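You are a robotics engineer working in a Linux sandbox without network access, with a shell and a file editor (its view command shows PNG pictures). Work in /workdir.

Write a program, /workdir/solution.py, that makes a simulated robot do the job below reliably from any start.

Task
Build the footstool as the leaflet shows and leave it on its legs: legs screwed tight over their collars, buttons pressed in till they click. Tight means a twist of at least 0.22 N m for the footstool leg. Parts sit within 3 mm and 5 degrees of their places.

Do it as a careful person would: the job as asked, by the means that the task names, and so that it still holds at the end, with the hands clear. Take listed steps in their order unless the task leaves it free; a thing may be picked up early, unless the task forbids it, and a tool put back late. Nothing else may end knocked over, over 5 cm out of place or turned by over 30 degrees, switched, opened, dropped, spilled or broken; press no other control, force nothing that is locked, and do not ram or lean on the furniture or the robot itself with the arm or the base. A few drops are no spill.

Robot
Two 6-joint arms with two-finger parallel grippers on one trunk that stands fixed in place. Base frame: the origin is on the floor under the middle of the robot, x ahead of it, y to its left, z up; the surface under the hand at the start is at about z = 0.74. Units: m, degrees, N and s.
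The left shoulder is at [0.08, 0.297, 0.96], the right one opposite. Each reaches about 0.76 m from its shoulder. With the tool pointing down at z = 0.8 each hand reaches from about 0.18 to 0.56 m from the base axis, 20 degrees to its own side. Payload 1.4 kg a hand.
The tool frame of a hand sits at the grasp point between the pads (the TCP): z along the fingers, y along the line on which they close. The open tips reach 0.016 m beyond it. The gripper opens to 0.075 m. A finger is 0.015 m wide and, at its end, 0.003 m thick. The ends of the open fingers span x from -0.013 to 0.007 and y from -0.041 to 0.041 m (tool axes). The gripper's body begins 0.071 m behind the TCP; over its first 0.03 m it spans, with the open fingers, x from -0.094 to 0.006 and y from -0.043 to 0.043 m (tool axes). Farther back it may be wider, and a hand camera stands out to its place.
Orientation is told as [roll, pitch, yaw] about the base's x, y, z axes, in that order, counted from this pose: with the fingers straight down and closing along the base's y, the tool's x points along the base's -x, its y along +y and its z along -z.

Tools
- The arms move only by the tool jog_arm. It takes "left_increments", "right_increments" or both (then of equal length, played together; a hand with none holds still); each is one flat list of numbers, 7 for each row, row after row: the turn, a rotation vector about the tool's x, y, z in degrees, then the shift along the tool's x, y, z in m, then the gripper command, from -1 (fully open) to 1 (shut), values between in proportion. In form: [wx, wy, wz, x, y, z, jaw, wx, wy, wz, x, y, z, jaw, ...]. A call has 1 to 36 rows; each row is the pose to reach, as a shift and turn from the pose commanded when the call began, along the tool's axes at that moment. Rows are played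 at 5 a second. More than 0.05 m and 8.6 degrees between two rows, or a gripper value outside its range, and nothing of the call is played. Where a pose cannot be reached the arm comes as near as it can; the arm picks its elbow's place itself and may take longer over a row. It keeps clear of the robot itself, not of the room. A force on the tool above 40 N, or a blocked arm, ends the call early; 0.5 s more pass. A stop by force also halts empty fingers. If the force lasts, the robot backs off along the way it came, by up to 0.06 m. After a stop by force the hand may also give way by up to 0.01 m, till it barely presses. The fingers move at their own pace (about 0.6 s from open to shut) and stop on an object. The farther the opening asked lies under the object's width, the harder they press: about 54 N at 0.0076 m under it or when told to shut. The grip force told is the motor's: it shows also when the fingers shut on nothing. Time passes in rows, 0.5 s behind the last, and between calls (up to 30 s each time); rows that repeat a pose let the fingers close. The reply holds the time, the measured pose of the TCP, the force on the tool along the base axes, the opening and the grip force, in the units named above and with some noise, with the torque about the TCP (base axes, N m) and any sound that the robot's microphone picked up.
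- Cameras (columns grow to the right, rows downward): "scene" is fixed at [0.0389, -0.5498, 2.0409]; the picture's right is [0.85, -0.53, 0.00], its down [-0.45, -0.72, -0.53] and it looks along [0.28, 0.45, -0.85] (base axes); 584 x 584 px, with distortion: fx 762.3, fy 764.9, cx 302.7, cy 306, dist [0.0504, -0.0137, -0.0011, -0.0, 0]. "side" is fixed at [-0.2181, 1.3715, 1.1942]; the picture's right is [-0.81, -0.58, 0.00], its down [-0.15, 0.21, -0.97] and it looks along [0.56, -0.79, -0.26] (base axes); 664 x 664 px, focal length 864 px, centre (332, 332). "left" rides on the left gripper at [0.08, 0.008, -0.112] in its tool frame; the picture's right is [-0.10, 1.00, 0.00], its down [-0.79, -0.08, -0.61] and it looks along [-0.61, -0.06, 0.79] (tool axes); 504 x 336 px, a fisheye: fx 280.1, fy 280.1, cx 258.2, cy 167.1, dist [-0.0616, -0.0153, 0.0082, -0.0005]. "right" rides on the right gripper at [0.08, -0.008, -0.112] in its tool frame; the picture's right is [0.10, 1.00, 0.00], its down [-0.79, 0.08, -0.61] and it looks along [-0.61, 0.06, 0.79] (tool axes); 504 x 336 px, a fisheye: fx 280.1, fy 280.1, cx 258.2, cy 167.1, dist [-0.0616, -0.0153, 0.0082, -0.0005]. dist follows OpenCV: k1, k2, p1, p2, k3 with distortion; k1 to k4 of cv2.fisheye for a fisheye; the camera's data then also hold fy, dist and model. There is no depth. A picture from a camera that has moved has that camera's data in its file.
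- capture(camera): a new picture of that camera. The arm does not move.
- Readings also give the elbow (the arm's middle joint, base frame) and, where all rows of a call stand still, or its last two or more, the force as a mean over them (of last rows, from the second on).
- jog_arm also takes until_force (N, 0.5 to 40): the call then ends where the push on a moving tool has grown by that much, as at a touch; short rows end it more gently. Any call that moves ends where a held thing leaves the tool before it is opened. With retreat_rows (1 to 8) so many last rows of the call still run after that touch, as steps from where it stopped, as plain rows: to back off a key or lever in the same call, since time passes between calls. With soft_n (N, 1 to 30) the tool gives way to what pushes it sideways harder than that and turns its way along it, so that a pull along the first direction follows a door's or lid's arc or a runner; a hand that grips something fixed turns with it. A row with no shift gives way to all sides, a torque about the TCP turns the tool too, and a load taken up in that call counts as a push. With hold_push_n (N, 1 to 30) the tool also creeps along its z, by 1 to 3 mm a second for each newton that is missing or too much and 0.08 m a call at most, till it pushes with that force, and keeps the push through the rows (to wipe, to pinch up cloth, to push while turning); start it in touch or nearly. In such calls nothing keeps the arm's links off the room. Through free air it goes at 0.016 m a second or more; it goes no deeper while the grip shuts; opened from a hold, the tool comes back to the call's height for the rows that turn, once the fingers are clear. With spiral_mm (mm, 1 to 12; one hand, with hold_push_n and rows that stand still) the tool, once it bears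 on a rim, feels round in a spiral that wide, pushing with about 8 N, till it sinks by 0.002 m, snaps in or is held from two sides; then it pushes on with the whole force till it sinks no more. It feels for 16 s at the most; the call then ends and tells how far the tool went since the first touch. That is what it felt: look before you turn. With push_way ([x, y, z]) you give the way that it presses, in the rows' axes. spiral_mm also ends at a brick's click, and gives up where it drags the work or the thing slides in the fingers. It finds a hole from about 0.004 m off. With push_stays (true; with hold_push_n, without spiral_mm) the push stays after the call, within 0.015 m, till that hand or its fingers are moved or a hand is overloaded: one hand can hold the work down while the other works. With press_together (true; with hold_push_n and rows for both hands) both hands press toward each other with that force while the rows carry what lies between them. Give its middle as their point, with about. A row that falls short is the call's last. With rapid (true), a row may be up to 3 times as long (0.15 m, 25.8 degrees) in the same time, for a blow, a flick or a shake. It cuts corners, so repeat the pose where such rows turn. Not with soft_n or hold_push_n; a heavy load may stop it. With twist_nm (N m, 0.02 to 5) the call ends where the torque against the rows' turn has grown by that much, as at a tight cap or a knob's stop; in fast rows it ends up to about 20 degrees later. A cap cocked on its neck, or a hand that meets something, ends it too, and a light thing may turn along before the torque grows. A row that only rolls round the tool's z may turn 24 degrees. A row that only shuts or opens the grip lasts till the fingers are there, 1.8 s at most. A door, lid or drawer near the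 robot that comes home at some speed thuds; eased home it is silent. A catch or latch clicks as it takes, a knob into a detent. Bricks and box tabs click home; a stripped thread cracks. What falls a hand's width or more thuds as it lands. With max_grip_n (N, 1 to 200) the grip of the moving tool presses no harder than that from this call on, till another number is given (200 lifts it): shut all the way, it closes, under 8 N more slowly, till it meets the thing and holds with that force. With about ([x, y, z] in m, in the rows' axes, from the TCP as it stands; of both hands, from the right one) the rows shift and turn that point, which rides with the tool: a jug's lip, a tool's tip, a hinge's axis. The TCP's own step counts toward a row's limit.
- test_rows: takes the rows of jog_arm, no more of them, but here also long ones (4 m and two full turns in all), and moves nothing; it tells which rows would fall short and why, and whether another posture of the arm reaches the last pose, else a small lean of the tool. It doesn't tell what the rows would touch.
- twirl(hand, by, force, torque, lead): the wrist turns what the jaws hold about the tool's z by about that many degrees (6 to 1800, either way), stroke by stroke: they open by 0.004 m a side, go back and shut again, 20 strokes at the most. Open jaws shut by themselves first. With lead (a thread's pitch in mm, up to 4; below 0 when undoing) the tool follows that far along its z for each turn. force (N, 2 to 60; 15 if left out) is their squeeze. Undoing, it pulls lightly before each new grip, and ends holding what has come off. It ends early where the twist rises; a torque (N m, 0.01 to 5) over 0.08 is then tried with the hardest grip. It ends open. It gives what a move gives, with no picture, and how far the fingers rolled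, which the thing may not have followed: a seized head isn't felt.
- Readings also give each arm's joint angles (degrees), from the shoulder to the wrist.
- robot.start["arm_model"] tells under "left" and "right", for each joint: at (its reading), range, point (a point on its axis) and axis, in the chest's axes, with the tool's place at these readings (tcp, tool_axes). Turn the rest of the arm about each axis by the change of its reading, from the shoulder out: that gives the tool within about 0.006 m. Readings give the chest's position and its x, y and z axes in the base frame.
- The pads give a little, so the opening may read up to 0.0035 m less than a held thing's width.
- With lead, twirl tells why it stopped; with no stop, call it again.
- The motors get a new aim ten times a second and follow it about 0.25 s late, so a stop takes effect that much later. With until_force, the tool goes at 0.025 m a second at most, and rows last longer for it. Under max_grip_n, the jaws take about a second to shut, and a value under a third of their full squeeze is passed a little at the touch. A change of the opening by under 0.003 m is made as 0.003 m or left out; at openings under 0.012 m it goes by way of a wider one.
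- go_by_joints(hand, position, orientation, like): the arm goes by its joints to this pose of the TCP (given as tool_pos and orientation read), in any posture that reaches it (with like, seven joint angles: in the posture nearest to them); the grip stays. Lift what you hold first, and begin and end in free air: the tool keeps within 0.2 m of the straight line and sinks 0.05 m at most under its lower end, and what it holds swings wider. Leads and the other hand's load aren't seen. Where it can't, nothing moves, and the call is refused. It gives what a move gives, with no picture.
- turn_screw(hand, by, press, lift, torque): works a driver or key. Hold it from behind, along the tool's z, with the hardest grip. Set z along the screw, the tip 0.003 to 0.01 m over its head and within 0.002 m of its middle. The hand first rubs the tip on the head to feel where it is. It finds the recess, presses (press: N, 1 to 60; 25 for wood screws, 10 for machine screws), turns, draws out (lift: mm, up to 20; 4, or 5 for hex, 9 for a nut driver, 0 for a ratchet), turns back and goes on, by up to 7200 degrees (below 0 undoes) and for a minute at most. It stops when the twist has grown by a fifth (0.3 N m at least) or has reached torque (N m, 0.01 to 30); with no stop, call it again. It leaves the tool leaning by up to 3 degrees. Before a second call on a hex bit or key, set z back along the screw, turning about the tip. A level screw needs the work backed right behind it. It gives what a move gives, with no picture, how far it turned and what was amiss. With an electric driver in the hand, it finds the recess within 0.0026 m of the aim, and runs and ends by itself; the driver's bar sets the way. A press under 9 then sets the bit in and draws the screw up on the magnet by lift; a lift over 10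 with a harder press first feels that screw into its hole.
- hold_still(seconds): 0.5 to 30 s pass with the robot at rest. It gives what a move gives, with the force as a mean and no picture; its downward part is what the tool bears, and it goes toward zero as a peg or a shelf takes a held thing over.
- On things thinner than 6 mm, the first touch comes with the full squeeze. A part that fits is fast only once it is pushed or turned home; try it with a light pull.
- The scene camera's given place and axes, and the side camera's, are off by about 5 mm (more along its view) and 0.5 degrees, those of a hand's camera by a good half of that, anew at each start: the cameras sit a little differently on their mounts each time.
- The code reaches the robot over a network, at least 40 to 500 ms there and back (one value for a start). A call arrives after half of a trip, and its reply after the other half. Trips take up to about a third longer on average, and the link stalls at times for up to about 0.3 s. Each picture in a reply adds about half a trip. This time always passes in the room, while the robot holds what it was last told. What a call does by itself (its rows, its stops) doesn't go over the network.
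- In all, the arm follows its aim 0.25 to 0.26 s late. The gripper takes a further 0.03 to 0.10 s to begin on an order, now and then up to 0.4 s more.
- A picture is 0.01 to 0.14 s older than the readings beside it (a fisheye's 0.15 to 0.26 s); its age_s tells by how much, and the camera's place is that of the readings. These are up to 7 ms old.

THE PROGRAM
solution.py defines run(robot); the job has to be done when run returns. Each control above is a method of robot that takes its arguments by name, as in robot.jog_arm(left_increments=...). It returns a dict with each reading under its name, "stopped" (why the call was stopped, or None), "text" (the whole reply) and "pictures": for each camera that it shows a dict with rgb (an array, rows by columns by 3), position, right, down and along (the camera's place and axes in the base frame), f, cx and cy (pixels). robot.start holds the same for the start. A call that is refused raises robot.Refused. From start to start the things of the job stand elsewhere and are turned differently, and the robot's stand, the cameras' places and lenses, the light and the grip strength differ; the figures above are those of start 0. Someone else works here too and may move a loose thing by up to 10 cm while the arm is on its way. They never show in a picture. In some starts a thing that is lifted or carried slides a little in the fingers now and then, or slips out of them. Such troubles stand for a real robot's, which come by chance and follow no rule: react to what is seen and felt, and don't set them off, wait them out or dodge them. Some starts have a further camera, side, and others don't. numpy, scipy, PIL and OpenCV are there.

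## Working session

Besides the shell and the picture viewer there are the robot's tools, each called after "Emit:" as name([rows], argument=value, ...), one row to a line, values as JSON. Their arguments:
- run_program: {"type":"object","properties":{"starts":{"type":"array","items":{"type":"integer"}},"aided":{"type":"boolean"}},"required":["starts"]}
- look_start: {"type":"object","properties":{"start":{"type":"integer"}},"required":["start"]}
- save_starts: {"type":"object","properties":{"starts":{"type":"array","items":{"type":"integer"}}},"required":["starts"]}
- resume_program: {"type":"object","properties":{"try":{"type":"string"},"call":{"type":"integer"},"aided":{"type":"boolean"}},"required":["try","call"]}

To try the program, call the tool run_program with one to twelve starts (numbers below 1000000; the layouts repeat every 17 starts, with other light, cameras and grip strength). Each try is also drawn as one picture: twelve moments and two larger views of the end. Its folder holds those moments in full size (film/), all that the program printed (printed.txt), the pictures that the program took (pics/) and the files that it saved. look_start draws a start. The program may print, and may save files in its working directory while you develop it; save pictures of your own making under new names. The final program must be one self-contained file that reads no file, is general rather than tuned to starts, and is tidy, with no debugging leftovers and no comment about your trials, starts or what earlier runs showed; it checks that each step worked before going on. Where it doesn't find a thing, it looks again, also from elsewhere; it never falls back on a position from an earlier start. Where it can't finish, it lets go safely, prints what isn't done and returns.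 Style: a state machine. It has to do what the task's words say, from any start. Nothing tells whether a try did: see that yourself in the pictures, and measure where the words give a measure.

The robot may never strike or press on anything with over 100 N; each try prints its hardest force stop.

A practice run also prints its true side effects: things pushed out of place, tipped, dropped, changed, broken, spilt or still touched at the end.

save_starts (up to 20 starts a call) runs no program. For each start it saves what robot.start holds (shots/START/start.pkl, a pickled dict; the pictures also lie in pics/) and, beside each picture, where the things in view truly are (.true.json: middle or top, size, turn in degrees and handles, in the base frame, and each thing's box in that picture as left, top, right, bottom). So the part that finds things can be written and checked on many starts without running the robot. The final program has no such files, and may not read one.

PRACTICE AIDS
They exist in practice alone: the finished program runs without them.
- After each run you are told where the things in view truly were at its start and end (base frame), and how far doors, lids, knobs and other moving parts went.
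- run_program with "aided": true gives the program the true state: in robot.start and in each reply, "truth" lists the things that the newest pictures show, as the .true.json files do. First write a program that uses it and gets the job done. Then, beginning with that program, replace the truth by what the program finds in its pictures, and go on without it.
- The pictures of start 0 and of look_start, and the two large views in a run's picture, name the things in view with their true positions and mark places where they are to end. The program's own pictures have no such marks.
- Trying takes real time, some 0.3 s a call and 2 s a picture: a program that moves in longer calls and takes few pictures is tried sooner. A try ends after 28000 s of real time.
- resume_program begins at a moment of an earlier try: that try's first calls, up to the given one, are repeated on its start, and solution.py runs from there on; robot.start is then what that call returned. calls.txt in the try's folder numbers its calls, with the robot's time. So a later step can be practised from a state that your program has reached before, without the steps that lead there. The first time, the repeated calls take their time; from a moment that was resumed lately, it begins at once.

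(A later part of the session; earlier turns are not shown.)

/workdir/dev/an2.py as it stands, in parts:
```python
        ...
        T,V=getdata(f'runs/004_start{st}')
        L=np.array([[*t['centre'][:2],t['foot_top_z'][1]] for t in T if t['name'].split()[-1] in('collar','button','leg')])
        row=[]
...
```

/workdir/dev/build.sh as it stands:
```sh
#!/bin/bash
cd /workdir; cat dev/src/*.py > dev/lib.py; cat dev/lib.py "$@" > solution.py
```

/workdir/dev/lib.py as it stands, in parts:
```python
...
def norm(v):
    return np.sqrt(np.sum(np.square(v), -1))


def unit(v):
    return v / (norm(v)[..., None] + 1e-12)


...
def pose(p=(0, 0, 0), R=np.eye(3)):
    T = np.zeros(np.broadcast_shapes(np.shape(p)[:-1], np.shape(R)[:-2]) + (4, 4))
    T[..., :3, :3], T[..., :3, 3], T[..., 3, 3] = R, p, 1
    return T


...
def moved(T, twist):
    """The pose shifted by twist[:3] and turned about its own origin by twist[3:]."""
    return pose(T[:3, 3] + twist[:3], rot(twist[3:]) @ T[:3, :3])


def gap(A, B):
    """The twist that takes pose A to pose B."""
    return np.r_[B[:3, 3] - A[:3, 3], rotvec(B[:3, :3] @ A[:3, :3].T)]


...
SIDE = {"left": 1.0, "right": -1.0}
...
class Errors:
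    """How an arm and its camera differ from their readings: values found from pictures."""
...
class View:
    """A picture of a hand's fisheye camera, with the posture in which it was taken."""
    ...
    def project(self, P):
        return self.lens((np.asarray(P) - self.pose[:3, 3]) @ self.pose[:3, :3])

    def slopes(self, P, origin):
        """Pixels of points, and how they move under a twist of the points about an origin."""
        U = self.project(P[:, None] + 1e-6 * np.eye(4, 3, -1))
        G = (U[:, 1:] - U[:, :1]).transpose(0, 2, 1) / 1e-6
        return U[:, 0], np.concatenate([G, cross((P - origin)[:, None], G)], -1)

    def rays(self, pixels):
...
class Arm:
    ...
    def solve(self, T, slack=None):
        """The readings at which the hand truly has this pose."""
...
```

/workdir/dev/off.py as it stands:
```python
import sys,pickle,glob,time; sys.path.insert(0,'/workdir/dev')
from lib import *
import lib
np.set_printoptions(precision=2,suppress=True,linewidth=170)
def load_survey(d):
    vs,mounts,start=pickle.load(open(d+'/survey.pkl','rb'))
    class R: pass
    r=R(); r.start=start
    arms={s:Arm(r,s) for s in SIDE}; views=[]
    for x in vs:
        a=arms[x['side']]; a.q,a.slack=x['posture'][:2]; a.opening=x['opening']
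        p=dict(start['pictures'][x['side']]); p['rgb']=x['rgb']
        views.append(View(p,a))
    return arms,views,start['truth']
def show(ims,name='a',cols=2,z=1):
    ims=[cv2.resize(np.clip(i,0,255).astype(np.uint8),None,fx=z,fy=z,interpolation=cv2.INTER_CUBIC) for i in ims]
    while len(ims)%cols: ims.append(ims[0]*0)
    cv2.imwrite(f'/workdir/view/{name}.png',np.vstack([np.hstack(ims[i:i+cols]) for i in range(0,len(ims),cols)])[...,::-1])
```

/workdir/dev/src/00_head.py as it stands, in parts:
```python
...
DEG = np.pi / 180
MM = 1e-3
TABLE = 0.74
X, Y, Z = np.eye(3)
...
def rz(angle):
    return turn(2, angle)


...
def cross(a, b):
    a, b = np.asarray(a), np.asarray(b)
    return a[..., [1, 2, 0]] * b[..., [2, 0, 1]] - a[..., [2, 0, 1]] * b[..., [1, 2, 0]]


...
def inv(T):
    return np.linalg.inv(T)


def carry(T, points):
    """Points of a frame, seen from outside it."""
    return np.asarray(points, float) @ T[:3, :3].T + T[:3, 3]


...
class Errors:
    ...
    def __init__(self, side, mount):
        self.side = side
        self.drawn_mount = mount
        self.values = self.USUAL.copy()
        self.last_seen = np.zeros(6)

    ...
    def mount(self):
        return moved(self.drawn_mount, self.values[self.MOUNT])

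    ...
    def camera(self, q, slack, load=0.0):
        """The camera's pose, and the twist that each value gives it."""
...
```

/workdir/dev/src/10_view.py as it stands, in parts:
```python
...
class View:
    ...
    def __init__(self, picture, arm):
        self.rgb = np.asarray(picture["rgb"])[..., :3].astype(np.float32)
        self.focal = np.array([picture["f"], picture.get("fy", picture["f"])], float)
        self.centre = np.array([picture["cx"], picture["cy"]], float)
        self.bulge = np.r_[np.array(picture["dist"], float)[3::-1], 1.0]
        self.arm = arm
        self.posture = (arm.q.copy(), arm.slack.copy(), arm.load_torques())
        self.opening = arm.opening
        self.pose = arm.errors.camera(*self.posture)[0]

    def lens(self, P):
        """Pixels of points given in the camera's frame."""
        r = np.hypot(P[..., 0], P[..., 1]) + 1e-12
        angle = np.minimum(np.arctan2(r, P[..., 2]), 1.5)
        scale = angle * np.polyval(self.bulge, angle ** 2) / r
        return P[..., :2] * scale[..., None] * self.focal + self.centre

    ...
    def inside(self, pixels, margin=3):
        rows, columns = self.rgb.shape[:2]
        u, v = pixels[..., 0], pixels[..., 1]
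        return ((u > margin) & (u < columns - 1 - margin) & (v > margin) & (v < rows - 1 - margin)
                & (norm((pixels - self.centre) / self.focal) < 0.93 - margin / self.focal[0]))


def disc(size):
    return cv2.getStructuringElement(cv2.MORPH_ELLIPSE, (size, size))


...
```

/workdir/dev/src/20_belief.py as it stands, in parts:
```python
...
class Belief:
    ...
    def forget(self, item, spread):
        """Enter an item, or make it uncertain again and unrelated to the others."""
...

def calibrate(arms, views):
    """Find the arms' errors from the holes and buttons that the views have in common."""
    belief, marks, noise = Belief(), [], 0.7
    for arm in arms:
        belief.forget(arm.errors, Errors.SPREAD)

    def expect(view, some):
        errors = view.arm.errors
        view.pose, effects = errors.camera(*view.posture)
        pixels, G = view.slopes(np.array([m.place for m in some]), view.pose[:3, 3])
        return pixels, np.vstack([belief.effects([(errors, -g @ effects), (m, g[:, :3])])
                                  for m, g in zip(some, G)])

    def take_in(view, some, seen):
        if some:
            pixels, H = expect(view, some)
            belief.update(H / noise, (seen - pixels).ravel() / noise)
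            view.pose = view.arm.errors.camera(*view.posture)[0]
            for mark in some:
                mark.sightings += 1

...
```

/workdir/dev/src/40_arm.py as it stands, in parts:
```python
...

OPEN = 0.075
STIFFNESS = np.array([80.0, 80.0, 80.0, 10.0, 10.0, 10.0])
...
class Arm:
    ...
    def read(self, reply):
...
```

View /workdir/view/a.png

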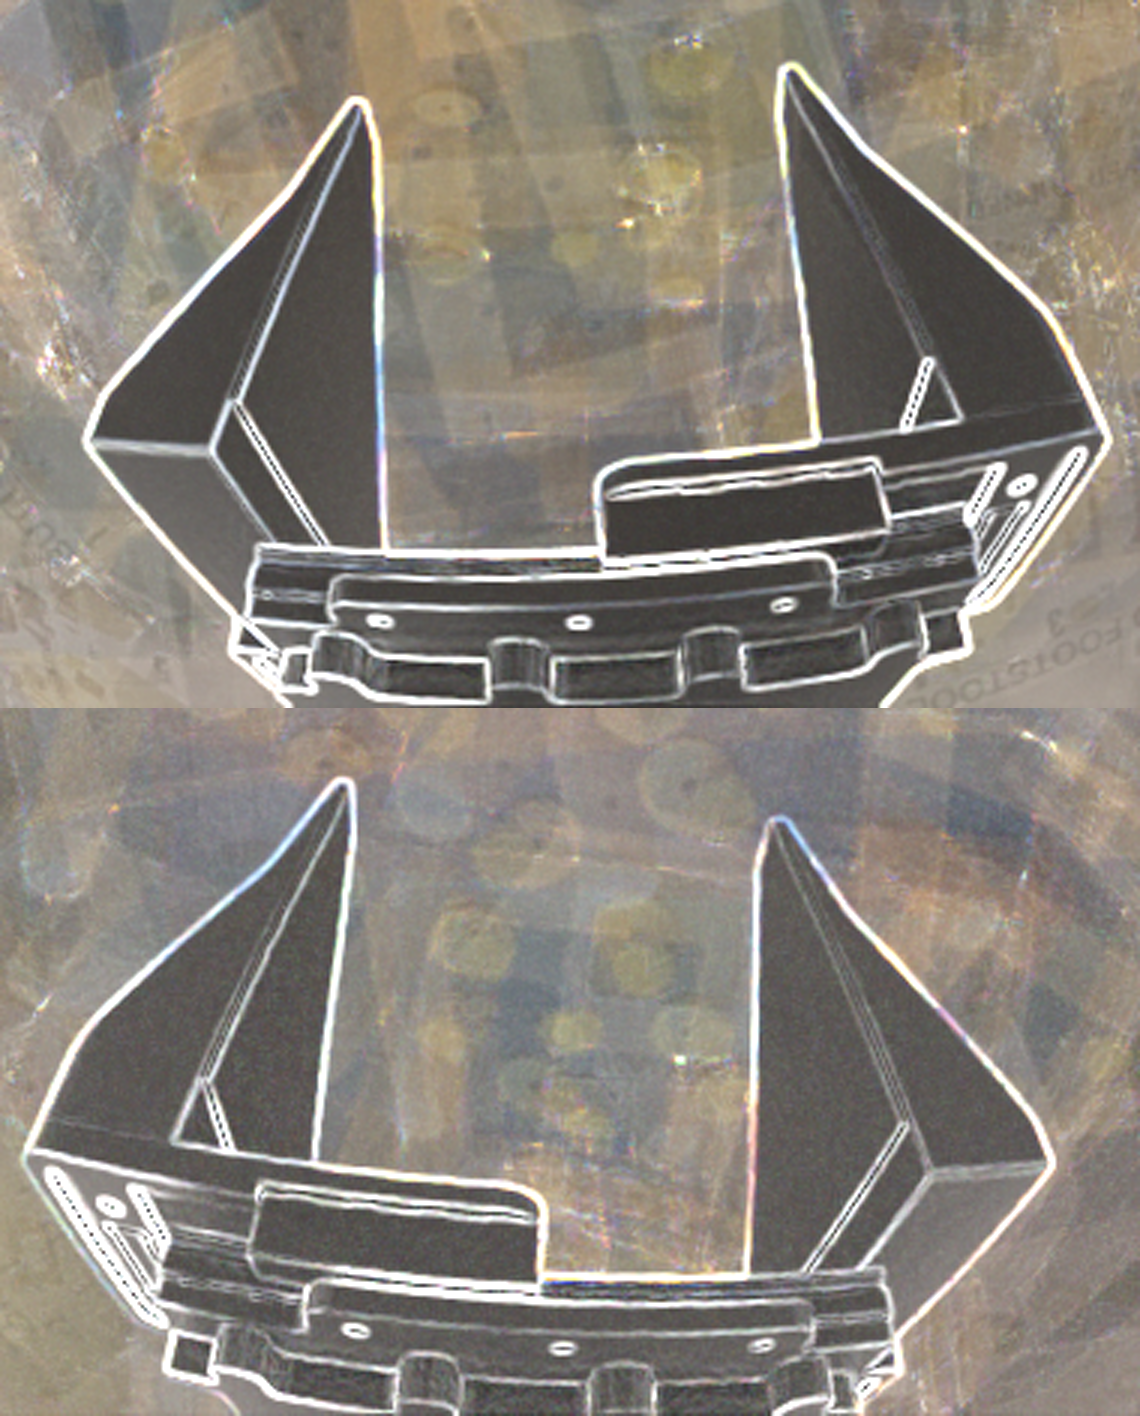

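```bash
cd /workdir && cat > dev/tmp.py <<'E'
from off import *
from scipy.optimize import least_squares
from scipy.ndimage import map_coordinates
arms,V,T=load_survey('/workdir/runs/005_start7')
v=V[0]; v.pose=arms['left'].errors.drawn_mount
def bp(px,axis,val):
    u=(np.array(px,float)+.5)/3-.5+[70,100]; r=v.rays(u); p=v.pose[:3,3]
    return p+r*((val-p[axis])/r[:,axis])[:,None]
lines=[]
for n,px,ax,val in (('A inner',[(361,101),(372,120),(378,180),(379,270),(380,350),(386,540)],1,-.0375),('A near',[(355,115),(240,395),(215,450)],1,-.0375),('A outer',[(351,102),(290,192),(100,408),(88,440)],0,-.006),
  ('B inner',[(785,67),(779,95),(783,160),(797,290),(818,435)],1,.0375),('B near',[(792,85),(930,360),(962,420)],1,.0375),('B outer',[(796,67),(865,148),(1048,312),(1108,437)],0,-.006),('rack',[(810,441),(630,460),(604,470)],0,-.006),('body',[(258,546),(386,550),(595,553)],2,.0711),('Atop',[(88,440),(240,617)],2,.063),('Btop',[(1108,437),(995,600)],2,.067)):
    P=bp(px,ax,val); print(n,(P*1e3).round(1).tolist()); lines.append(P)
pts=[];tan=[]
for k,P in enumerate(lines):
    if k in(1,4): continue
    for a,b in zip(P,P[1:]):
        n=max(1,int(norm(v.project(a)-v.project(b))/4))
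        for t in (np.arange(n)+.5)/n: pts.append(a+(b-a)*t);tan.append(unit(b-a))
pts=np.array(pts);tan=np.array(tan);out=[]
for st in (0,2,3,6,7,8,10,11,12,13,14,16):
    arms,V,T=load_survey(f'/workdir/runs/005_start{st}')
    for s in SIDE:
        W=[x for x in V if x.arm.side==s]; w=W[0]; w.pose=arms[s].errors.drawn_mount; M0=w.pose.copy()
        g=np.median([np.hypot(cv2.Sobel(np.log(x.rgb+10),-1,1,0),cv2.Sobel(np.log(x.rgb+10),-1,0,1)).mean(2) for x in W],0)
        P=pts*[1,SIDE[s],1];Tn=tan*[1,SIDE[s],1]
        for R in (14,10,6,3,2,2):
            u,G=w.slopes(P,w.pose[:3,3]); t=unit(np.einsum('nij,nj->ni',G[:,:,:3],Tn)); n=t[:,::-1]*[1,-1]
            ss=np.arange(-R,R+.01,.1); S=u[:,None]+n[:,None]*ss[:,None]
            pr=map_coordinates(g,[S[...,1],S[...,0]],order=3); d=ss[(pr*np.exp(-.5*(ss/R/1.5)**2)).argmax(1)]
            J=-np.einsum('ni,nij->nj',n,G); x=np.zeros(6); sg=Errors.SPREAD[36:]
            for it in range(5):
                wt=1/(1+((d-J@x)/(R/3))**2)/1.5**2
                x=np.linalg.solve(J.T@(J*wt[:,None])+np.diag(sg**-2),J.T@(wt*d)-gap(M0,w.pose)/sg**2)
            w.pose=moved(w.pose,x)
        e=gap(M0,w.pose)*[1e3,1e3*SIDE[s],1e3,57.3*SIDE[s],57.3,57.3*SIDE[s]]; out.append([*e,np.median(np.abs(d))])
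out=np.array(out); print(np.hstack([out[0::2],out[1::2]])); print(out[0::2].mean(0),out[1::2].mean(0),out.std(0))
E
python3 dev/tmp.py
```

```text
A inner [[-6.7, -37.5, -19.8], [-0.2, -37.5, -23.4], [9.9, -37.5, -17.5], [20.9, -37.5, -3.8], [29.7, -37.5, 8.7], [49.2, -37.5, 38.5]]
A near [[-6.8, -37.5, -14.6], [-11.0, -37.5, 53.3], [-12.6, -37.5, 62.7]]
A outer [[-6.0, -39.9, -21.1], [-6.0, -44.7, 6.3], [-6.0, -62.7, 52.1], [-6.0, -62.5, 57.7]]
B inner [[-12.9, 37.5, -8.2], [-5.5, 37.5, -11.6], [4.4, 37.5, -6.1], [19.4, 37.5, 11.1], [29.2, 37.5, 34.8]]
B near [[-12.5, 37.5, -3.0], [-19.0, 37.5, 61.3], [-21.0, 37.5, 70.6]]
B outer [[-6.0, 42.7, -20.3], [-6.0, 47.8, 6.7], [-6.0, 63.4, 45.9], [-6.0, 63.5, 67.1]]
rack [[-6.0, 26.8, 60.0], [-6.0, 7.2, 60.1], [-6.0, 4.4, 61.2]]
body [[-6.2, -32.8, 71.1], [-6.8, -17.9, 71.1], [-5.4, 3.3, 71.1]]
Atop [[-13.3, -55.6, 63.0], [35.1, -55.8, 63.0]]
Btop [[-5.9, 63.6, 67.0], [38.3, 63.3, 67.0]]
[[-0.95  2.66 -2.06 -0.01  0.49  0.07  0.2  -2.1   3.48 -4.23  0.05  0.22  0.17  0.3 ]
 [ 3.16  1.04 -2.6  -0.04  0.28  0.09  0.2  -1.15  0.18 -4.94 -0.16  0.5   0.02  0.3 ]
 [-0.74  2.29 -2.41  0.04  0.36  0.24  0.3  -1.35  1.38 -2.36 -0.22  0.18  0.15  0.2 ]
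 [-2.01  2.15  0.66  0.04  0.31  0.03  0.2   2.56  0.93 -2.86 -0.04 -0.01  0.04  0.3 ]
 [ 0.51  0.3  -0.21 -0.16  0.16  0.08  0.2  -0.03  0.97 -2.64 -0.15  0.27 -0.02  0.3 ]
 [-4.3  -1.05  2.51 -0.12  0.46 -0.16  0.2  -5.34 -2.21 -2.68 -0.19  0.46 -0.05  0.3 ]
 [-1.35  1.27 -2.74 -0.3   0.32  0.28  0.2   0.96  4.57  0.33  0.29  0.05 -0.11  0.3 ]
 [-0.28  0.47 -1.23 -0.08  0.14  0.05  0.2  -3.5   0.11 -2.5   0.07  0.48 -0.11  0.2 ]
 [ 0.84  0.97 -5.91 -0.12  0.36  0.21  0.3   1.06  2.43 -3.8   0.07  0.34  0.03  0.2 ]
 [ 1.37  2.92 -3.56 -0.14  0.21  0.26  0.3  -1.04 -0.61 -4.72 -0.12  0.32 -0.04  0.2 ]
 [-2.32  2.78 -4.06  0.02  0.29  0.22  0.3  -0.06 -0.37 -2.57 -0.21  0.24 -0.05  0.2 ]
 [-6.64 -0.9   3.34 -0.02  0.51 -0.17  0.2   1.75  4.86 -4.65 -0.2  -0.04  0.33  0.3 ]]
[-1.06  1.24 -1.52 -0.07  0.32  0.1   0.23] [-0.69  1.31 -3.13 -0.07  0.25  0.03  0.26] [2.33 1.73 2.23 0.13 0.15 0.14 0.05]
```

```bash
cd /workdir && sed -i "s/^v=V\[0\]; v.pose=arms\['left'\].errors.drawn_mount/v=V[0]; v.pose=moved(arms['left'].errors.drawn_mount,np.r_[.0009,-.0015,.0023,np.r_[.07,-.28,-.06]*DEG])/; s/,0,-.006)/,0,-.007)/g; s/print(np.hstack(\[out\[0::2\],out\[1::2\]\])); //" dev/tmp.py && python3 dev/tmp.py
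cat > dev/tmp2.py <<'E'
from off import *
View.free=lambda s,p:(p[:,1]<235)|(np.abs(p[:,0]-258)>175)
arms,V,T=load_survey('/workdir/runs/005_start16')
show([v.rgb[::-1,::-1] for v in V],cols=4,z=.9)
E
python3 dev/tmp2.py
```

```text
A inner [[-7.5, -37.5, -13.1], [-1.3, -37.5, -16.5], [8.5, -37.5, -10.8], [19.0, -37.5, 2.7], [27.4, -37.5, 14.8], [46.0, -37.5, 43.8]]
A near [[-7.7, -37.5, -8.1], [-12.1, -37.5, 57.8], [-13.8, -37.5, 66.9]]
A outer [[-7.0, -39.7, -14.1], [-7.0, -44.5, 12.2], [-7.0, -62.2, 56.4], [-7.0, -62.1, 61.8]]
B inner [[-8.2, 37.5, -11.2], [-0.4, 37.5, -14.7], [10.0, 37.5, -9.0], [25.8, 37.5, 9.0], [36.1, 37.5, 33.8]]
B near [[-7.8, 37.5, -5.7], [-14.8, 37.5, 61.5], [-16.9, 37.5, 71.2]]
B outer [[-7.0, 40.0, -13.1], [-7.0, 45.0, 12.8], [-7.0, 60.2, 50.6], [-7.0, 60.4, 71.1]]
rack [[-7.0, 24.7, 64.2], [-7.0, 5.7, 64.3], [-7.0, 3.0, 65.3]]
body [[-0.2, -37.0, 71.1], [-0.8, -21.1, 71.1], [0.7, 1.4, 71.1]]
Atop [[-8.7, -60.5, 63.0], [42.9, -61.1, 63.0]]
Btop [[-0.0, 65.6, 67.0], [47.5, 65.6, 67.0]]
[ 0.   -0.13  0.81  0.01  0.12 -0.04  0.21] [ 0.44 -0.07 -0.78  0.02  0.08 -0.1   0.27] [2.33 1.74 2.25 0.14 0.14 0.1  0.06]
```

View /workdir/view/a.png

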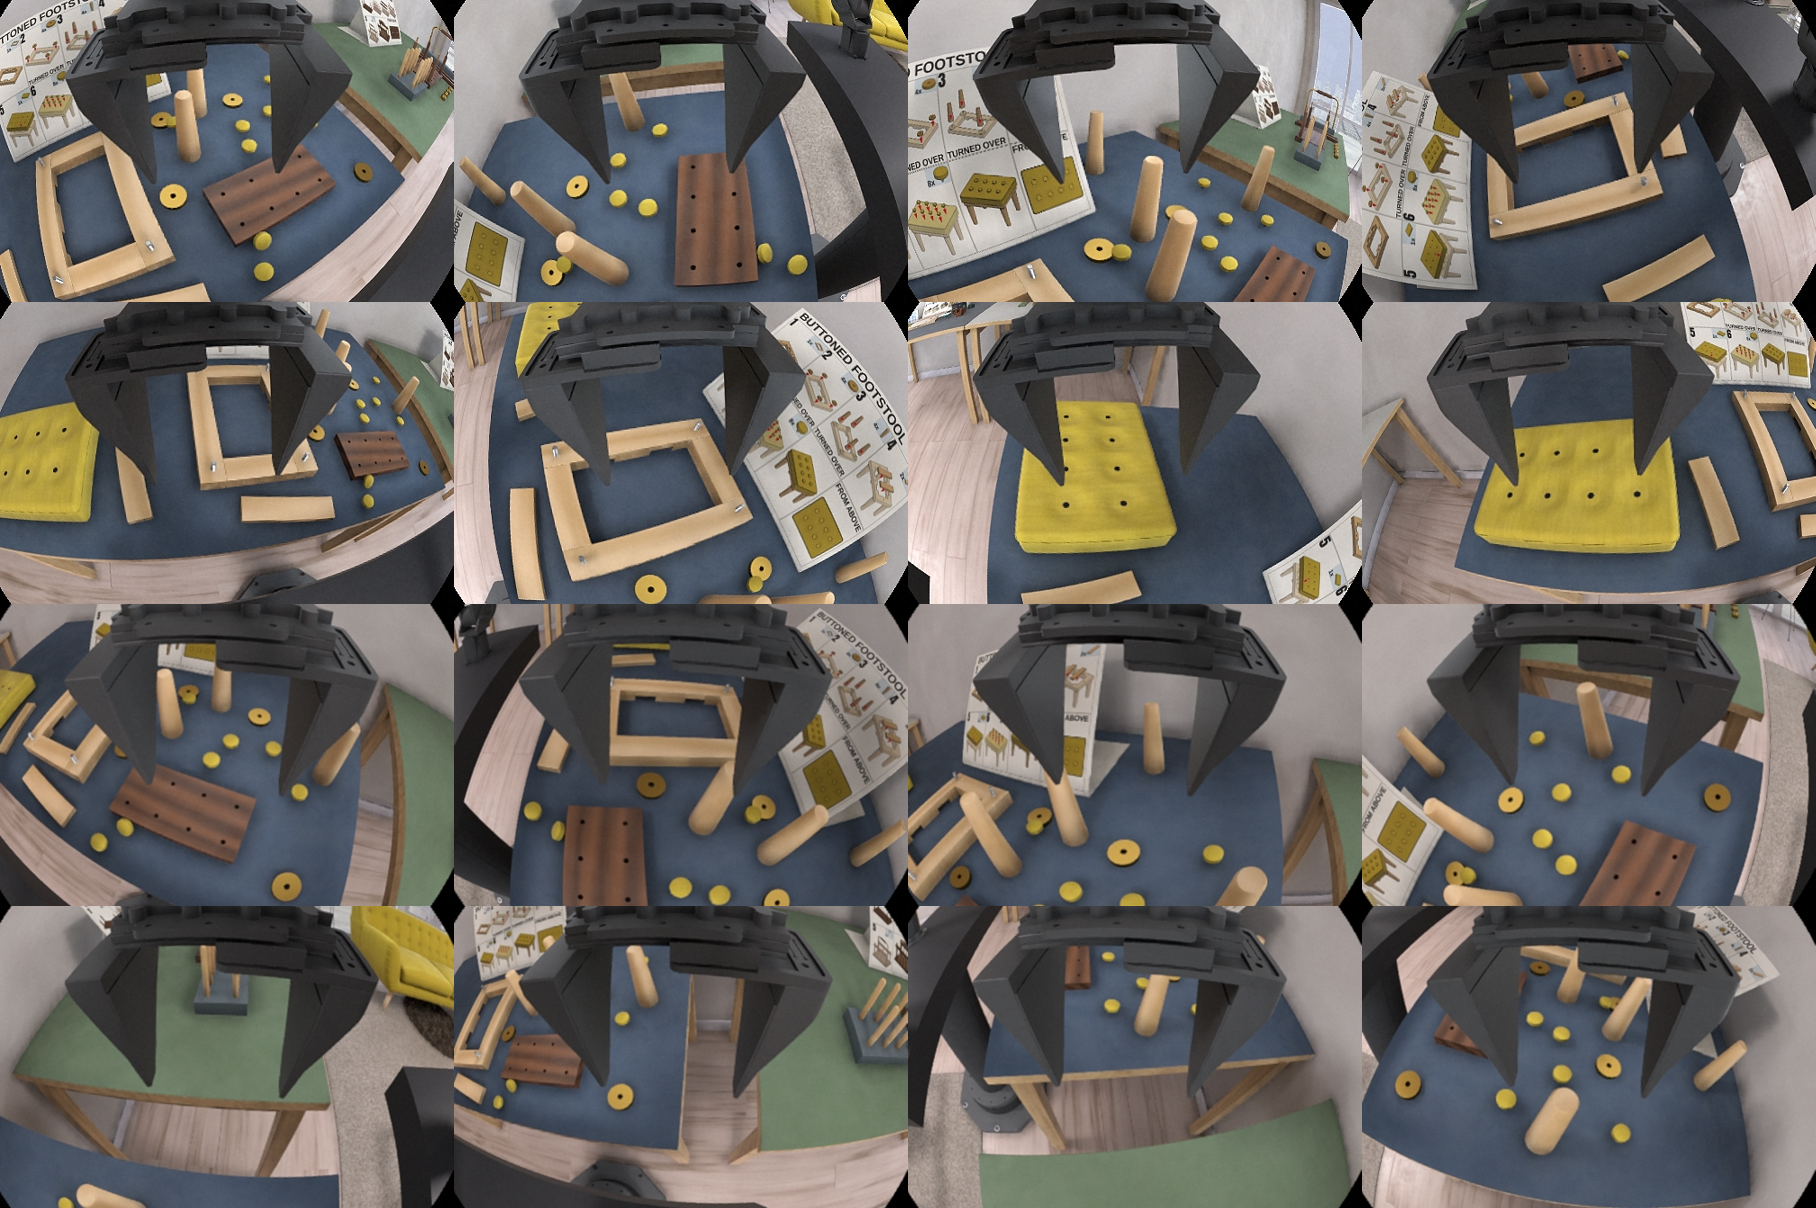

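```bash
cd /workdir && cat > dev/src/05_parts.py <<'E'


# ---------------------------------------------------------------- the parts

class Solid:
    """A convex body, given by its faces and a ball that holds it."""

    def __init__(self, corners, normals):
        self.corners = np.asarray(corners, float)
        self.normals = unit(np.asarray(normals, float))
        self.levels = (self.corners @ self.normals.T).max(0)
        self.middle = self.corners.mean(0)
        self.radius = norm(self.corners - self.middle).max()

    def distance(self, P):
        return (P @ self.normals.T - self.levels).max(-1)

    def hides(self, eye, P, margin):
        """Whether the lines from the eye to the points pass through the body."""
        start = self.normals @ eye - self.levels - margin
        slope = (P - eye) @ self.normals.T
        at = -start / np.where(np.abs(slope) < 1e-9, 1e-9, slope)
        enter = np.where(slope <= -1e-9, at, 0).max(-1)
        leave = np.where(slope > -1e-9, at, 1).min(-1)
        return np.maximum(enter, 0) < np.minimum(leave, 1 - (2 * MM + 3 * max(margin, 0)) / norm(P - eye))


def ring(count):
    angle = (np.arange(count) + 0.5) * 2 * np.pi / count
    return np.stack([np.cos(angle), np.sin(angle), np.zeros(count)], 1)


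def grid(xs, ys, zs):
    return np.stack(np.meshgrid(xs, ys, zs, indexing="ij"), -1).reshape(-1, 3).astype(float)


def block(xs, ys, zs):
    ways = grid([-1, 0, 1], [-1, 0, 1], [-1, 0, 1])
    return Solid(grid(xs, ys, zs), ways[norm(ways) > 0])


def cone(low, high, r_low, r_high, at=(0, 0, 0)):
    round_ = ring(20)
    return Solid(np.vstack([round_ * r_low + low * Z, round_ * r_high + high * Z]) + at,
                 np.vstack([round_ + Z * (r_low - r_high) / (high - low), Z, -Z]))


def edge(points, face, other_face, rounding=0.0):
    """Points of an edge, a row each: place, the normals of the two faces, radius of rounding."""
    points = np.asarray(points, float)
    return np.hstack([points, np.broadcast_to(face, points.shape),
                      np.broadcast_to(other_face, points.shape), np.full((len(points), 1), rounding)])


def straight(a, b, face, other_face, rounding=0.0, step=0.007):
    count = max(2, int(norm(np.subtract(b, a)) / step))
    return edge(np.linspace(a, b, 2 * count + 1)[1::2], face, other_face, rounding)


def rim(radius, z, face, count=40, rounding=0.0):
    return edge(ring(count) * radius + z * Z, face, ring(count), rounding)


def block_edges(xs, ys, zs, rounding=0.0, step=0.007):
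    ends = np.array([xs, ys, zs]) + [rounding, -rounding]
    rows = []
    for i, j, k in ((0, 1, 2), (1, 2, 0), (2, 0, 1)):
        for m, n in np.ndindex(2, 2):
            line = np.zeros((2, 3))
            line[:, i], line[:, j], line[:, k] = ends[i], ends[j, m], ends[k, n]
            rows.append(straight(*line, np.eye(3)[j] * (2 * m - 1), np.eye(3)[k] * (2 * n - 1),
                                 rounding, step))
    return np.vstack(rows)


class Shape:
    """What a kind of part looks like and what room it takes."""

    def __init__(self, name, colour, solids, edges, holes=(), hole_radius=0.0, taper=None):
        self.name, self.colour, self.solids, self.edges = name, colour, solids, np.vstack(edges)
        self.holes, self.hole_radius = np.array(holes, float).reshape(-1, 3), hole_radius
        self.taper = taper
        self.corners = np.vstack([solid.corners for solid in solids])
        self.radius = norm(self.corners).max()

    def distance(self, P):
        return np.min([solid.distance(P) for solid in self.solids], 0)

    def outline(self, eye):
        """The edge points that face an eye, the way across each edge, and which lie on the contour."""
        P, a, b, rounding = np.split(self.edges, [3, 6, 9], 1)
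        sight = unit(eye - P)
        front_a, front_b = np.sum(a * sight, 1), np.sum(b * sight, 1)
        contour = (front_a > 0) != (front_b > 0)
        crease = (np.minimum(front_a, front_b) > 0.2) & (rounding[:, 0] < MM)
        if self.colour == "brass":
            contour, crease = front_a > 0.1, False
        out = unit(cross(cross(a, b), sight))
        out *= np.sign(np.sum(out * (b if self.colour == "brass" else a + b), 1))[:, None]
        shown = contour | crease
        P, out, contour = (P + out * rounding)[shown], out[shown], contour[shown]
        if self.taper:
            low, high, r_low, r_high = self.taper
            slope = (r_high - r_low) / (high - low)
            k = (r_low + slope * (eye[2] - low)) / (norm(eye[:2]) + 1e-9)
            if abs(k) < 0.9:
                z = np.linspace(low, high, 41)[1::2, None]
                for angle in np.arctan2(eye[1], eye[0]) + np.arccos(k) * np.array([1, -1]):
                    way = rz(angle)[:, 0]
                    P = np.vstack([P, way * (r_low + slope * (z - low)) + z * Z])
                    out = np.vstack([out, np.tile(unit(way - slope * Z), (len(z), 1))])
                    contour = np.r_[contour, np.ones(len(z), bool)]
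        return P, out, contour


def both(half):
    return [-half, half]


# The frame's own z points up when the stool stands on its legs.
BOLTS = grid(both(0.115), both(0.075), [-0.015])
NOTCH_X, NOTCH_HALF, NOTCH_END, NOTCH_FLOOR = 0.04, 0.0208, 0.0808, 0.003


def frame_shape():
    solids = [block([s * 0.1, s * 0.14], both(0.1), both(0.015)) for s in (1, -1)]
    edges = [block_edges(both(0.14), both(0.1), both(0.015))]
    inner, outer = NOTCH_X - NOTCH_HALF, NOTCH_X + NOTCH_HALF
    for s in (1, -1):
        solids += [block(both(0.14), [s * 0.06, s * 0.1], [-0.015, NOTCH_FLOOR]),
                   block(both(0.14), [s * NOTCH_END, s * 0.1], both(0.015))]
        edges.append(straight([-0.1, s * 0.06, -0.015], [0.1, s * 0.06, -0.015], -Z, -s * Y))
        for up in (1, -1):
            edges.append(straight([s * 0.1, -0.06, up * 0.015], [s * 0.1, 0.06, up * 0.015], up * Z, -s * X))
        for a, b in ((-0.1, -outer), (-inner, inner), (outer, 0.1)):
            solids.append(block([a, b], [s * 0.06, s * 0.1], both(0.015)))
            edges.append(straight([a, s * 0.06, 0.015], [b, s * 0.06, 0.015], Z, -s * Y))
    solids += [cone(-0.015, 0, 0.004, 0.004, bolt) for bolt in BOLTS]
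    return Shape("frame", "wood", solids, edges)


def slab(name, colour, x, y, z, rounding=0.0, **more):
    return Shape(name, colour, [block(both(x), both(y), both(z))],
                 [block_edges(both(x), both(y), both(z), rounding)], **more)


FRAME = frame_shape()
SLAT = slab("slat", "wood", 0.02, 0.08, 0.00575)
PAD = slab("pad", "yellow", 0.15, 0.11, 0.0225, 0.012, hole_radius=0.0035,
           holes=grid([-0.1, -0.0333, 0.0333, 0.1], both(0.04), [0.0225]))
RACK = slab("button rack", "walnut", 0.055, 0.1, 0.009, hole_radius=0.003,
            holes=grid(both(0.028), [-0.075, -0.025, 0.025, 0.075], [0.009]))
COLLAR = Shape("collar", "brass", [cone(-0.004, 0.004, 0.021, 0.021)],
               [rim(0.021, 0.004, Z), rim(0.021, -0.004, -Z)], grid([0], [0], both(0.004)), 0.004)
LEG = Shape("leg", "wood", [cone(-0.065, 0.065, 0.019, 0.012)],
            [rim(0.019, -0.065, -Z, 28), rim(0.012, 0.065, Z, 28)], taper=(-0.065, 0.065, 0.019, 0.012))
BUTTON = Shape("button", "yellow", [cone(-0.004, 0.004, 0.013, 0.013), cone(-0.018, 0, 0.003, 0.003)],
               [rim(0.011, 0.002, Z, 40, 0.002), rim(0.011, -0.002, -Z, 40, 0.002)])


class Part:
    """A thing on the table. Its pose is its own, or counted from the part or hand that bears it."""

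    def __init__(self, shape, T):
        self.shape, self.local, self.bearer = shape, T, None
        self.misses = 0

    def base(self):
        return np.eye(4) if self.bearer is None else self.bearer.pose

    @property
    def pose(self):
        return self.base() @ self.local

    @property
    def place(self):
        return self.pose[:3, 3]

    def correct(self, step):
        if step.any():
            self.local = moved(self.local, step)

    def __repr__(self):
        return f"{self.shape.name} at {np.round(self.place, 3).tolist()}"


# ---------------------------------------------------------------- the gripper as its camera sees it

# In mm, for the left hand fully open; the right hand is its mirror image.
FINGER_LINES = (
    (-1, [[-7.5, -37.5, -13.1], [-1.3, -37.5, -16.5], [8.5, -37.5, -10.8], [19, -37.5, 2.7],
          [27.4, -37.5, 14.8], [46, -37.5, 43.8]]),
    (-1, [[-7, -39.7, -14.1], [-7, -44.5, 12.2], [-7, -62.2, 56.4], [-7, -62.1, 61.8], [42.9, -61.1, 63]]),
    (1, [[-8.2, 37.5, -11.2], [-0.4, 37.5, -14.7], [10, 37.5, -9], [25.8, 37.5, 9], [36.1, 37.5, 33.8]]),
    (1, [[-7, 40, -13.1], [-7, 45, 12.8], [-7, 60.2, 50.6], [-7, 60.4, 71.1], [47.5, 65.6, 67]]),
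    (1, [[-7, 24.7, 64.2], [-7, 5.7, 64.3], [-7, 3, 65.3]]),
    (0, [[-0.2, -37, 71.1], [-0.8, -21.1, 71.1], [0.7, 1.4, 71.1]]))
GRIPPER_PATCHES = (
    (-1, FINGER_LINES[0][1] + [[60, -37.5, 66]] + FINGER_LINES[1][1][::-1]),
    (-1, [[-13.8, -37.5, 66.9], [-7.5, -37.5, -13.1]] + FINGER_LINES[1][1]),
    (1, FINGER_LINES[2][1] + [[60, 37.5, 66]] + FINGER_LINES[3][1][::-1]),
    (1, [[-16.9, 37.5, 71.2], [-8.2, 37.5, -11.2]] + FINGER_LINES[3][1]),
    (1, [[-7, 2.5, 64], [-7, 60, 64], [20, 60, 80], [20, 2.5, 80]]),
    (0, [[-1, -40, 71], [-1, 50, 71], [20, 72, 100], [20, 72, 130], [20, -60, 130], [20, -60, 100]]))


def on_gripper(side, opening, finger, corners, step, closed=False):
    """Points along a line on the gripper, in the hand's frame."""
    corners = np.array(corners + corners[:1] * closed) * MM
    points = np.vstack([np.linspace(a, b, int(norm(b - a) / step) + 1, endpoint=False)
                        for a, b in zip(corners, corners[1:])] + [corners[-1]])
    return (points + Y * finger * (opening - OPEN) / 2) * [1, SIDE[side], 1]
E
sed -i 's/^OPEN = 0.075$//' dev/src/40_arm.py; sed -i 's/^TABLE = 0.74$/TABLE = 0.74\nOPEN = 0.075/' dev/src/00_head.py
python3 - <<'E'
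p='/workdir/dev/src/10_view.py'; s=open(p).read()
s=s.replace('''        self.pose = arm.errors.camera(*self.posture)[0]

''','''        self.locate()
        self.mask_gripper(12)

    def locate(self):
        self.pose, self.effects = self.arm.errors.camera(*self.posture)

    def mask_gripper(self, margin):
        mask = np.zeros(self.rgb.shape[:2], np.uint8)
        to_camera = inv(self.arm.errors.mount())
        for finger, corners in GRIPPER_PATCHES:
            points = on_gripper(self.arm.side, self.opening, finger, corners, 0.008, closed=True)
            cv2.fillPoly(mask, [np.round(self.lens(carry(to_camera, points))).astype(np.int32)], 1)
        self.gripper = cv2.dilate(mask, disc(2 * margin + 1))

    def free(self, pixels, margin=3):
        """Whether these pixels are in the picture and not behind the gripper."""
        return self.inside(pixels, margin) & (sample(self.gripper, pixels, cv2.INTER_NEAREST) == 0)

''',1)
s=s.replace('''def disc(size):''','''def sample(image, pixels, method=cv2.INTER_LINEAR):
    shape = pixels.shape[:-1]
    if not pixels.size:
        return np.zeros(shape + image.shape[2:], image.dtype)
    where = pixels.reshape(-1, shape[-1] if shape else 1, 2).astype(np.float32)
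    return cv2.remap(image, where, None, method, borderMode=cv2.BORDER_REPLICATE).reshape(shape + image.shape[2:])


def disc(size):''',1)
open(p,'w').write(s)
p='/workdir/dev/src/20_belief.py'; s=open(p).read()
s=s.replace('''        errors = view.arm.errors
        view.pose, effects = errors.camera(*view.posture)
''','').replace("(errors, -g @ effects)","(view.arm.errors, -g @ view.effects)").replace("view.pose = view.arm.errors.camera(*view.posture)[0]","view.locate()")
s=s.replace('''def calibrate(arms, views):''','''def robust_step(J, misfit, noise, prior, offset, scale):
    """Least squares that discounts misfits beyond the scale. Gives the step and the weights."""
    step = np.zeros(J.shape[1])
    for _ in range(4):
        weights = 1 / (noise ** 2 * (1 + ((misfit - J @ step) / scale) ** 2) ** 2)
        step = np.linalg.solve(J.T @ (J * weights[:, None]) + prior, J.T @ (weights * misfit) - prior @ offset)
    return step, weights


def find_mount(arm, views):
    """Find how the camera sits on the hand from the fingers' outline, which all its views share."""
    def steepness(view):
        level = np.log(view.rgb + 10)
        return np.hypot(cv2.Sobel(level, -1, 1, 0), cv2.Sobel(level, -1, 0, 1)).mean(2)

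    outline = np.median([steepness(view) for view in views], 0)
    lines = [on_gripper(arm.side, OPEN, finger, corners, 0.002) for finger, corners in FINGER_LINES]
    points = np.vstack([(line[1:] + line[:-1]) / 2 for line in lines])
    along = np.vstack([np.diff(line, axis=0) for line in lines])
    errors, view = arm.errors, views[0]
    prior = np.diag(Errors.SPREAD[Errors.MOUNT] ** -2)
    for reach in (16, 12, 8, 5, 3, 2, 2):
        view.pose = errors.mount()
        pixels, G = view.slopes(points, view.pose[:3, 3])
        across = unit(np.einsum("nij,nj->ni", G[:, :, :3], along))[:, ::-1] * [1, -1]
        offsets = np.arange(-reach, reach + 0.01, 0.1)
        profile = sample(outline, pixels[:, None] + across[:, None] * offsets[:, None], cv2.INTER_CUBIC)
        misfit = offsets[(profile * np.exp(-(offsets / reach) ** 2 / 4.5)).argmax(1)]
        errors.values[Errors.MOUNT] += robust_step(-np.einsum("ni,nij->nj", across, G), misfit, 1.5, prior,
                                                   errors.values[Errors.MOUNT], reach / 1.5)[0]
    if np.median(np.abs(misfit)) < 0.6:
        errors.spread[Errors.MOUNT] = [0.5 * MM] * 3 + [0.15 * DEG] * 3
    else:
        errors.values[Errors.MOUNT] = 0
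    for view in views:
        view.locate()
        view.mask_gripper(3)


def calibrate(arms, views):''',1).replace("belief.forget(arm.errors, Errors.SPREAD)","belief.forget(arm.errors, arm.errors.spread)")
open(p,'w').write(s)
p='/workdir/dev/src/00_head.py'; s=open(p).read()
s=s.replace("        self.values = self.USUAL.copy()\n","        self.values, self.spread = self.USUAL.copy(), self.SPREAD.copy()\n")
open(p,'w').write(s)
E
cat > dev/tmp.py <<'E'
from off import *
im=np.zeros((700,900,3),np.uint8)+30
cols={'table':(80,120,255),'frame':(255,255,255),'slat':(200,200,200),'leg':(255,150,200),'pad':(0,255,0),'button':(255,255,0),'collar':(255,120,0),'rack':(255,0,0)}
for st in (0,2,3,6,7,8,10,11,12,13,14,16):
    arms,V,T=load_survey(f'/workdir/runs/005_start{st}')
    for a in arms.values(): find_mount(a,[v for v in V if v.arm is a])
    M=calibrate(list(arms.values()),V)
    C=np.array([[*t['centre'][:2],.748] for t in T if 'collar' in t['name']])
    P=np.array([m.place for m in M if m.kind=='dot'])
    d=np.array([P[norm(P-c).argmin()]-c for c in C]); d=np.median(d,0)
    rk=np.array([p for p in P if norm(C+d-p).min()>.02 and p[2]<.775]); rk=np.median(rk,0)
    for v in V:
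        L=np.log(cv2.GaussianBlur(v.rgb,(0,0),.7)+4); ab=np.dstack([L[...,0]-L[...,1],L[...,1]-L[...,2]])
        pts={'rack':rk+grid([-.01,0,.01],[-.02,0.02],[0])}
        for t in T:
            n=t['name'].split()[-1]; c=np.array([*t['centre'][:2],t['foot_top_z'][1]])+d; R=rz(t['yaw']*DEG)
            o={'frame':grid([-.12,.12],[-.03,0,.03],[-.015]),'slat':grid([0],[-.05,0,.05],[0]),'leg':grid([0],[0],[0,-.04,-.11]),'pad':grid([-.1,0,.1],[0],[0]),'button':grid([0],[0],[-.003]),'collar':grid([-.011,.011],[0],[0])}[n]
            pts[n]=np.vstack([pts.get(n,np.zeros((0,3))),c+o@R.T])
            if n=='frame': pts['table']=np.vstack([c+grid([-.04,0,.04],[0],[-.045])@R.T,rk+grid([.12,.3],[-.15,0],[-.018])])
        for n,p in pts.items():
            u=v.project(p); u=u[v.free(u)&(norm(p-v.pose[:3,3])<.5)]
            for a,b in sample(ab,u): cv2.circle(im,(int(300+b*330),int(400-a*450)),1,cols[n],-1)
for b in np.arange(-.5,1.6,.5): cv2.line(im,(int(300+b*330),0),(int(300+b*330),700),(70,70,70)); cv2.putText(im,'b=%.1f'%b,(int(300+b*330),690),0,.5,(255,255,255))
for a in np.arange(-.5,.8,.25): cv2.line(im,(0,int(400-a*450)),(900,int(400-a*450)),(70,70,70)); cv2.putText(im,'a=%.2f'%a,(0,int(400-a*450)),0,.5,(255,255,255))
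show([im],cols=1)
E
dev/build.sh; python3 dev/tmp.py
```

```text
(no output)
```

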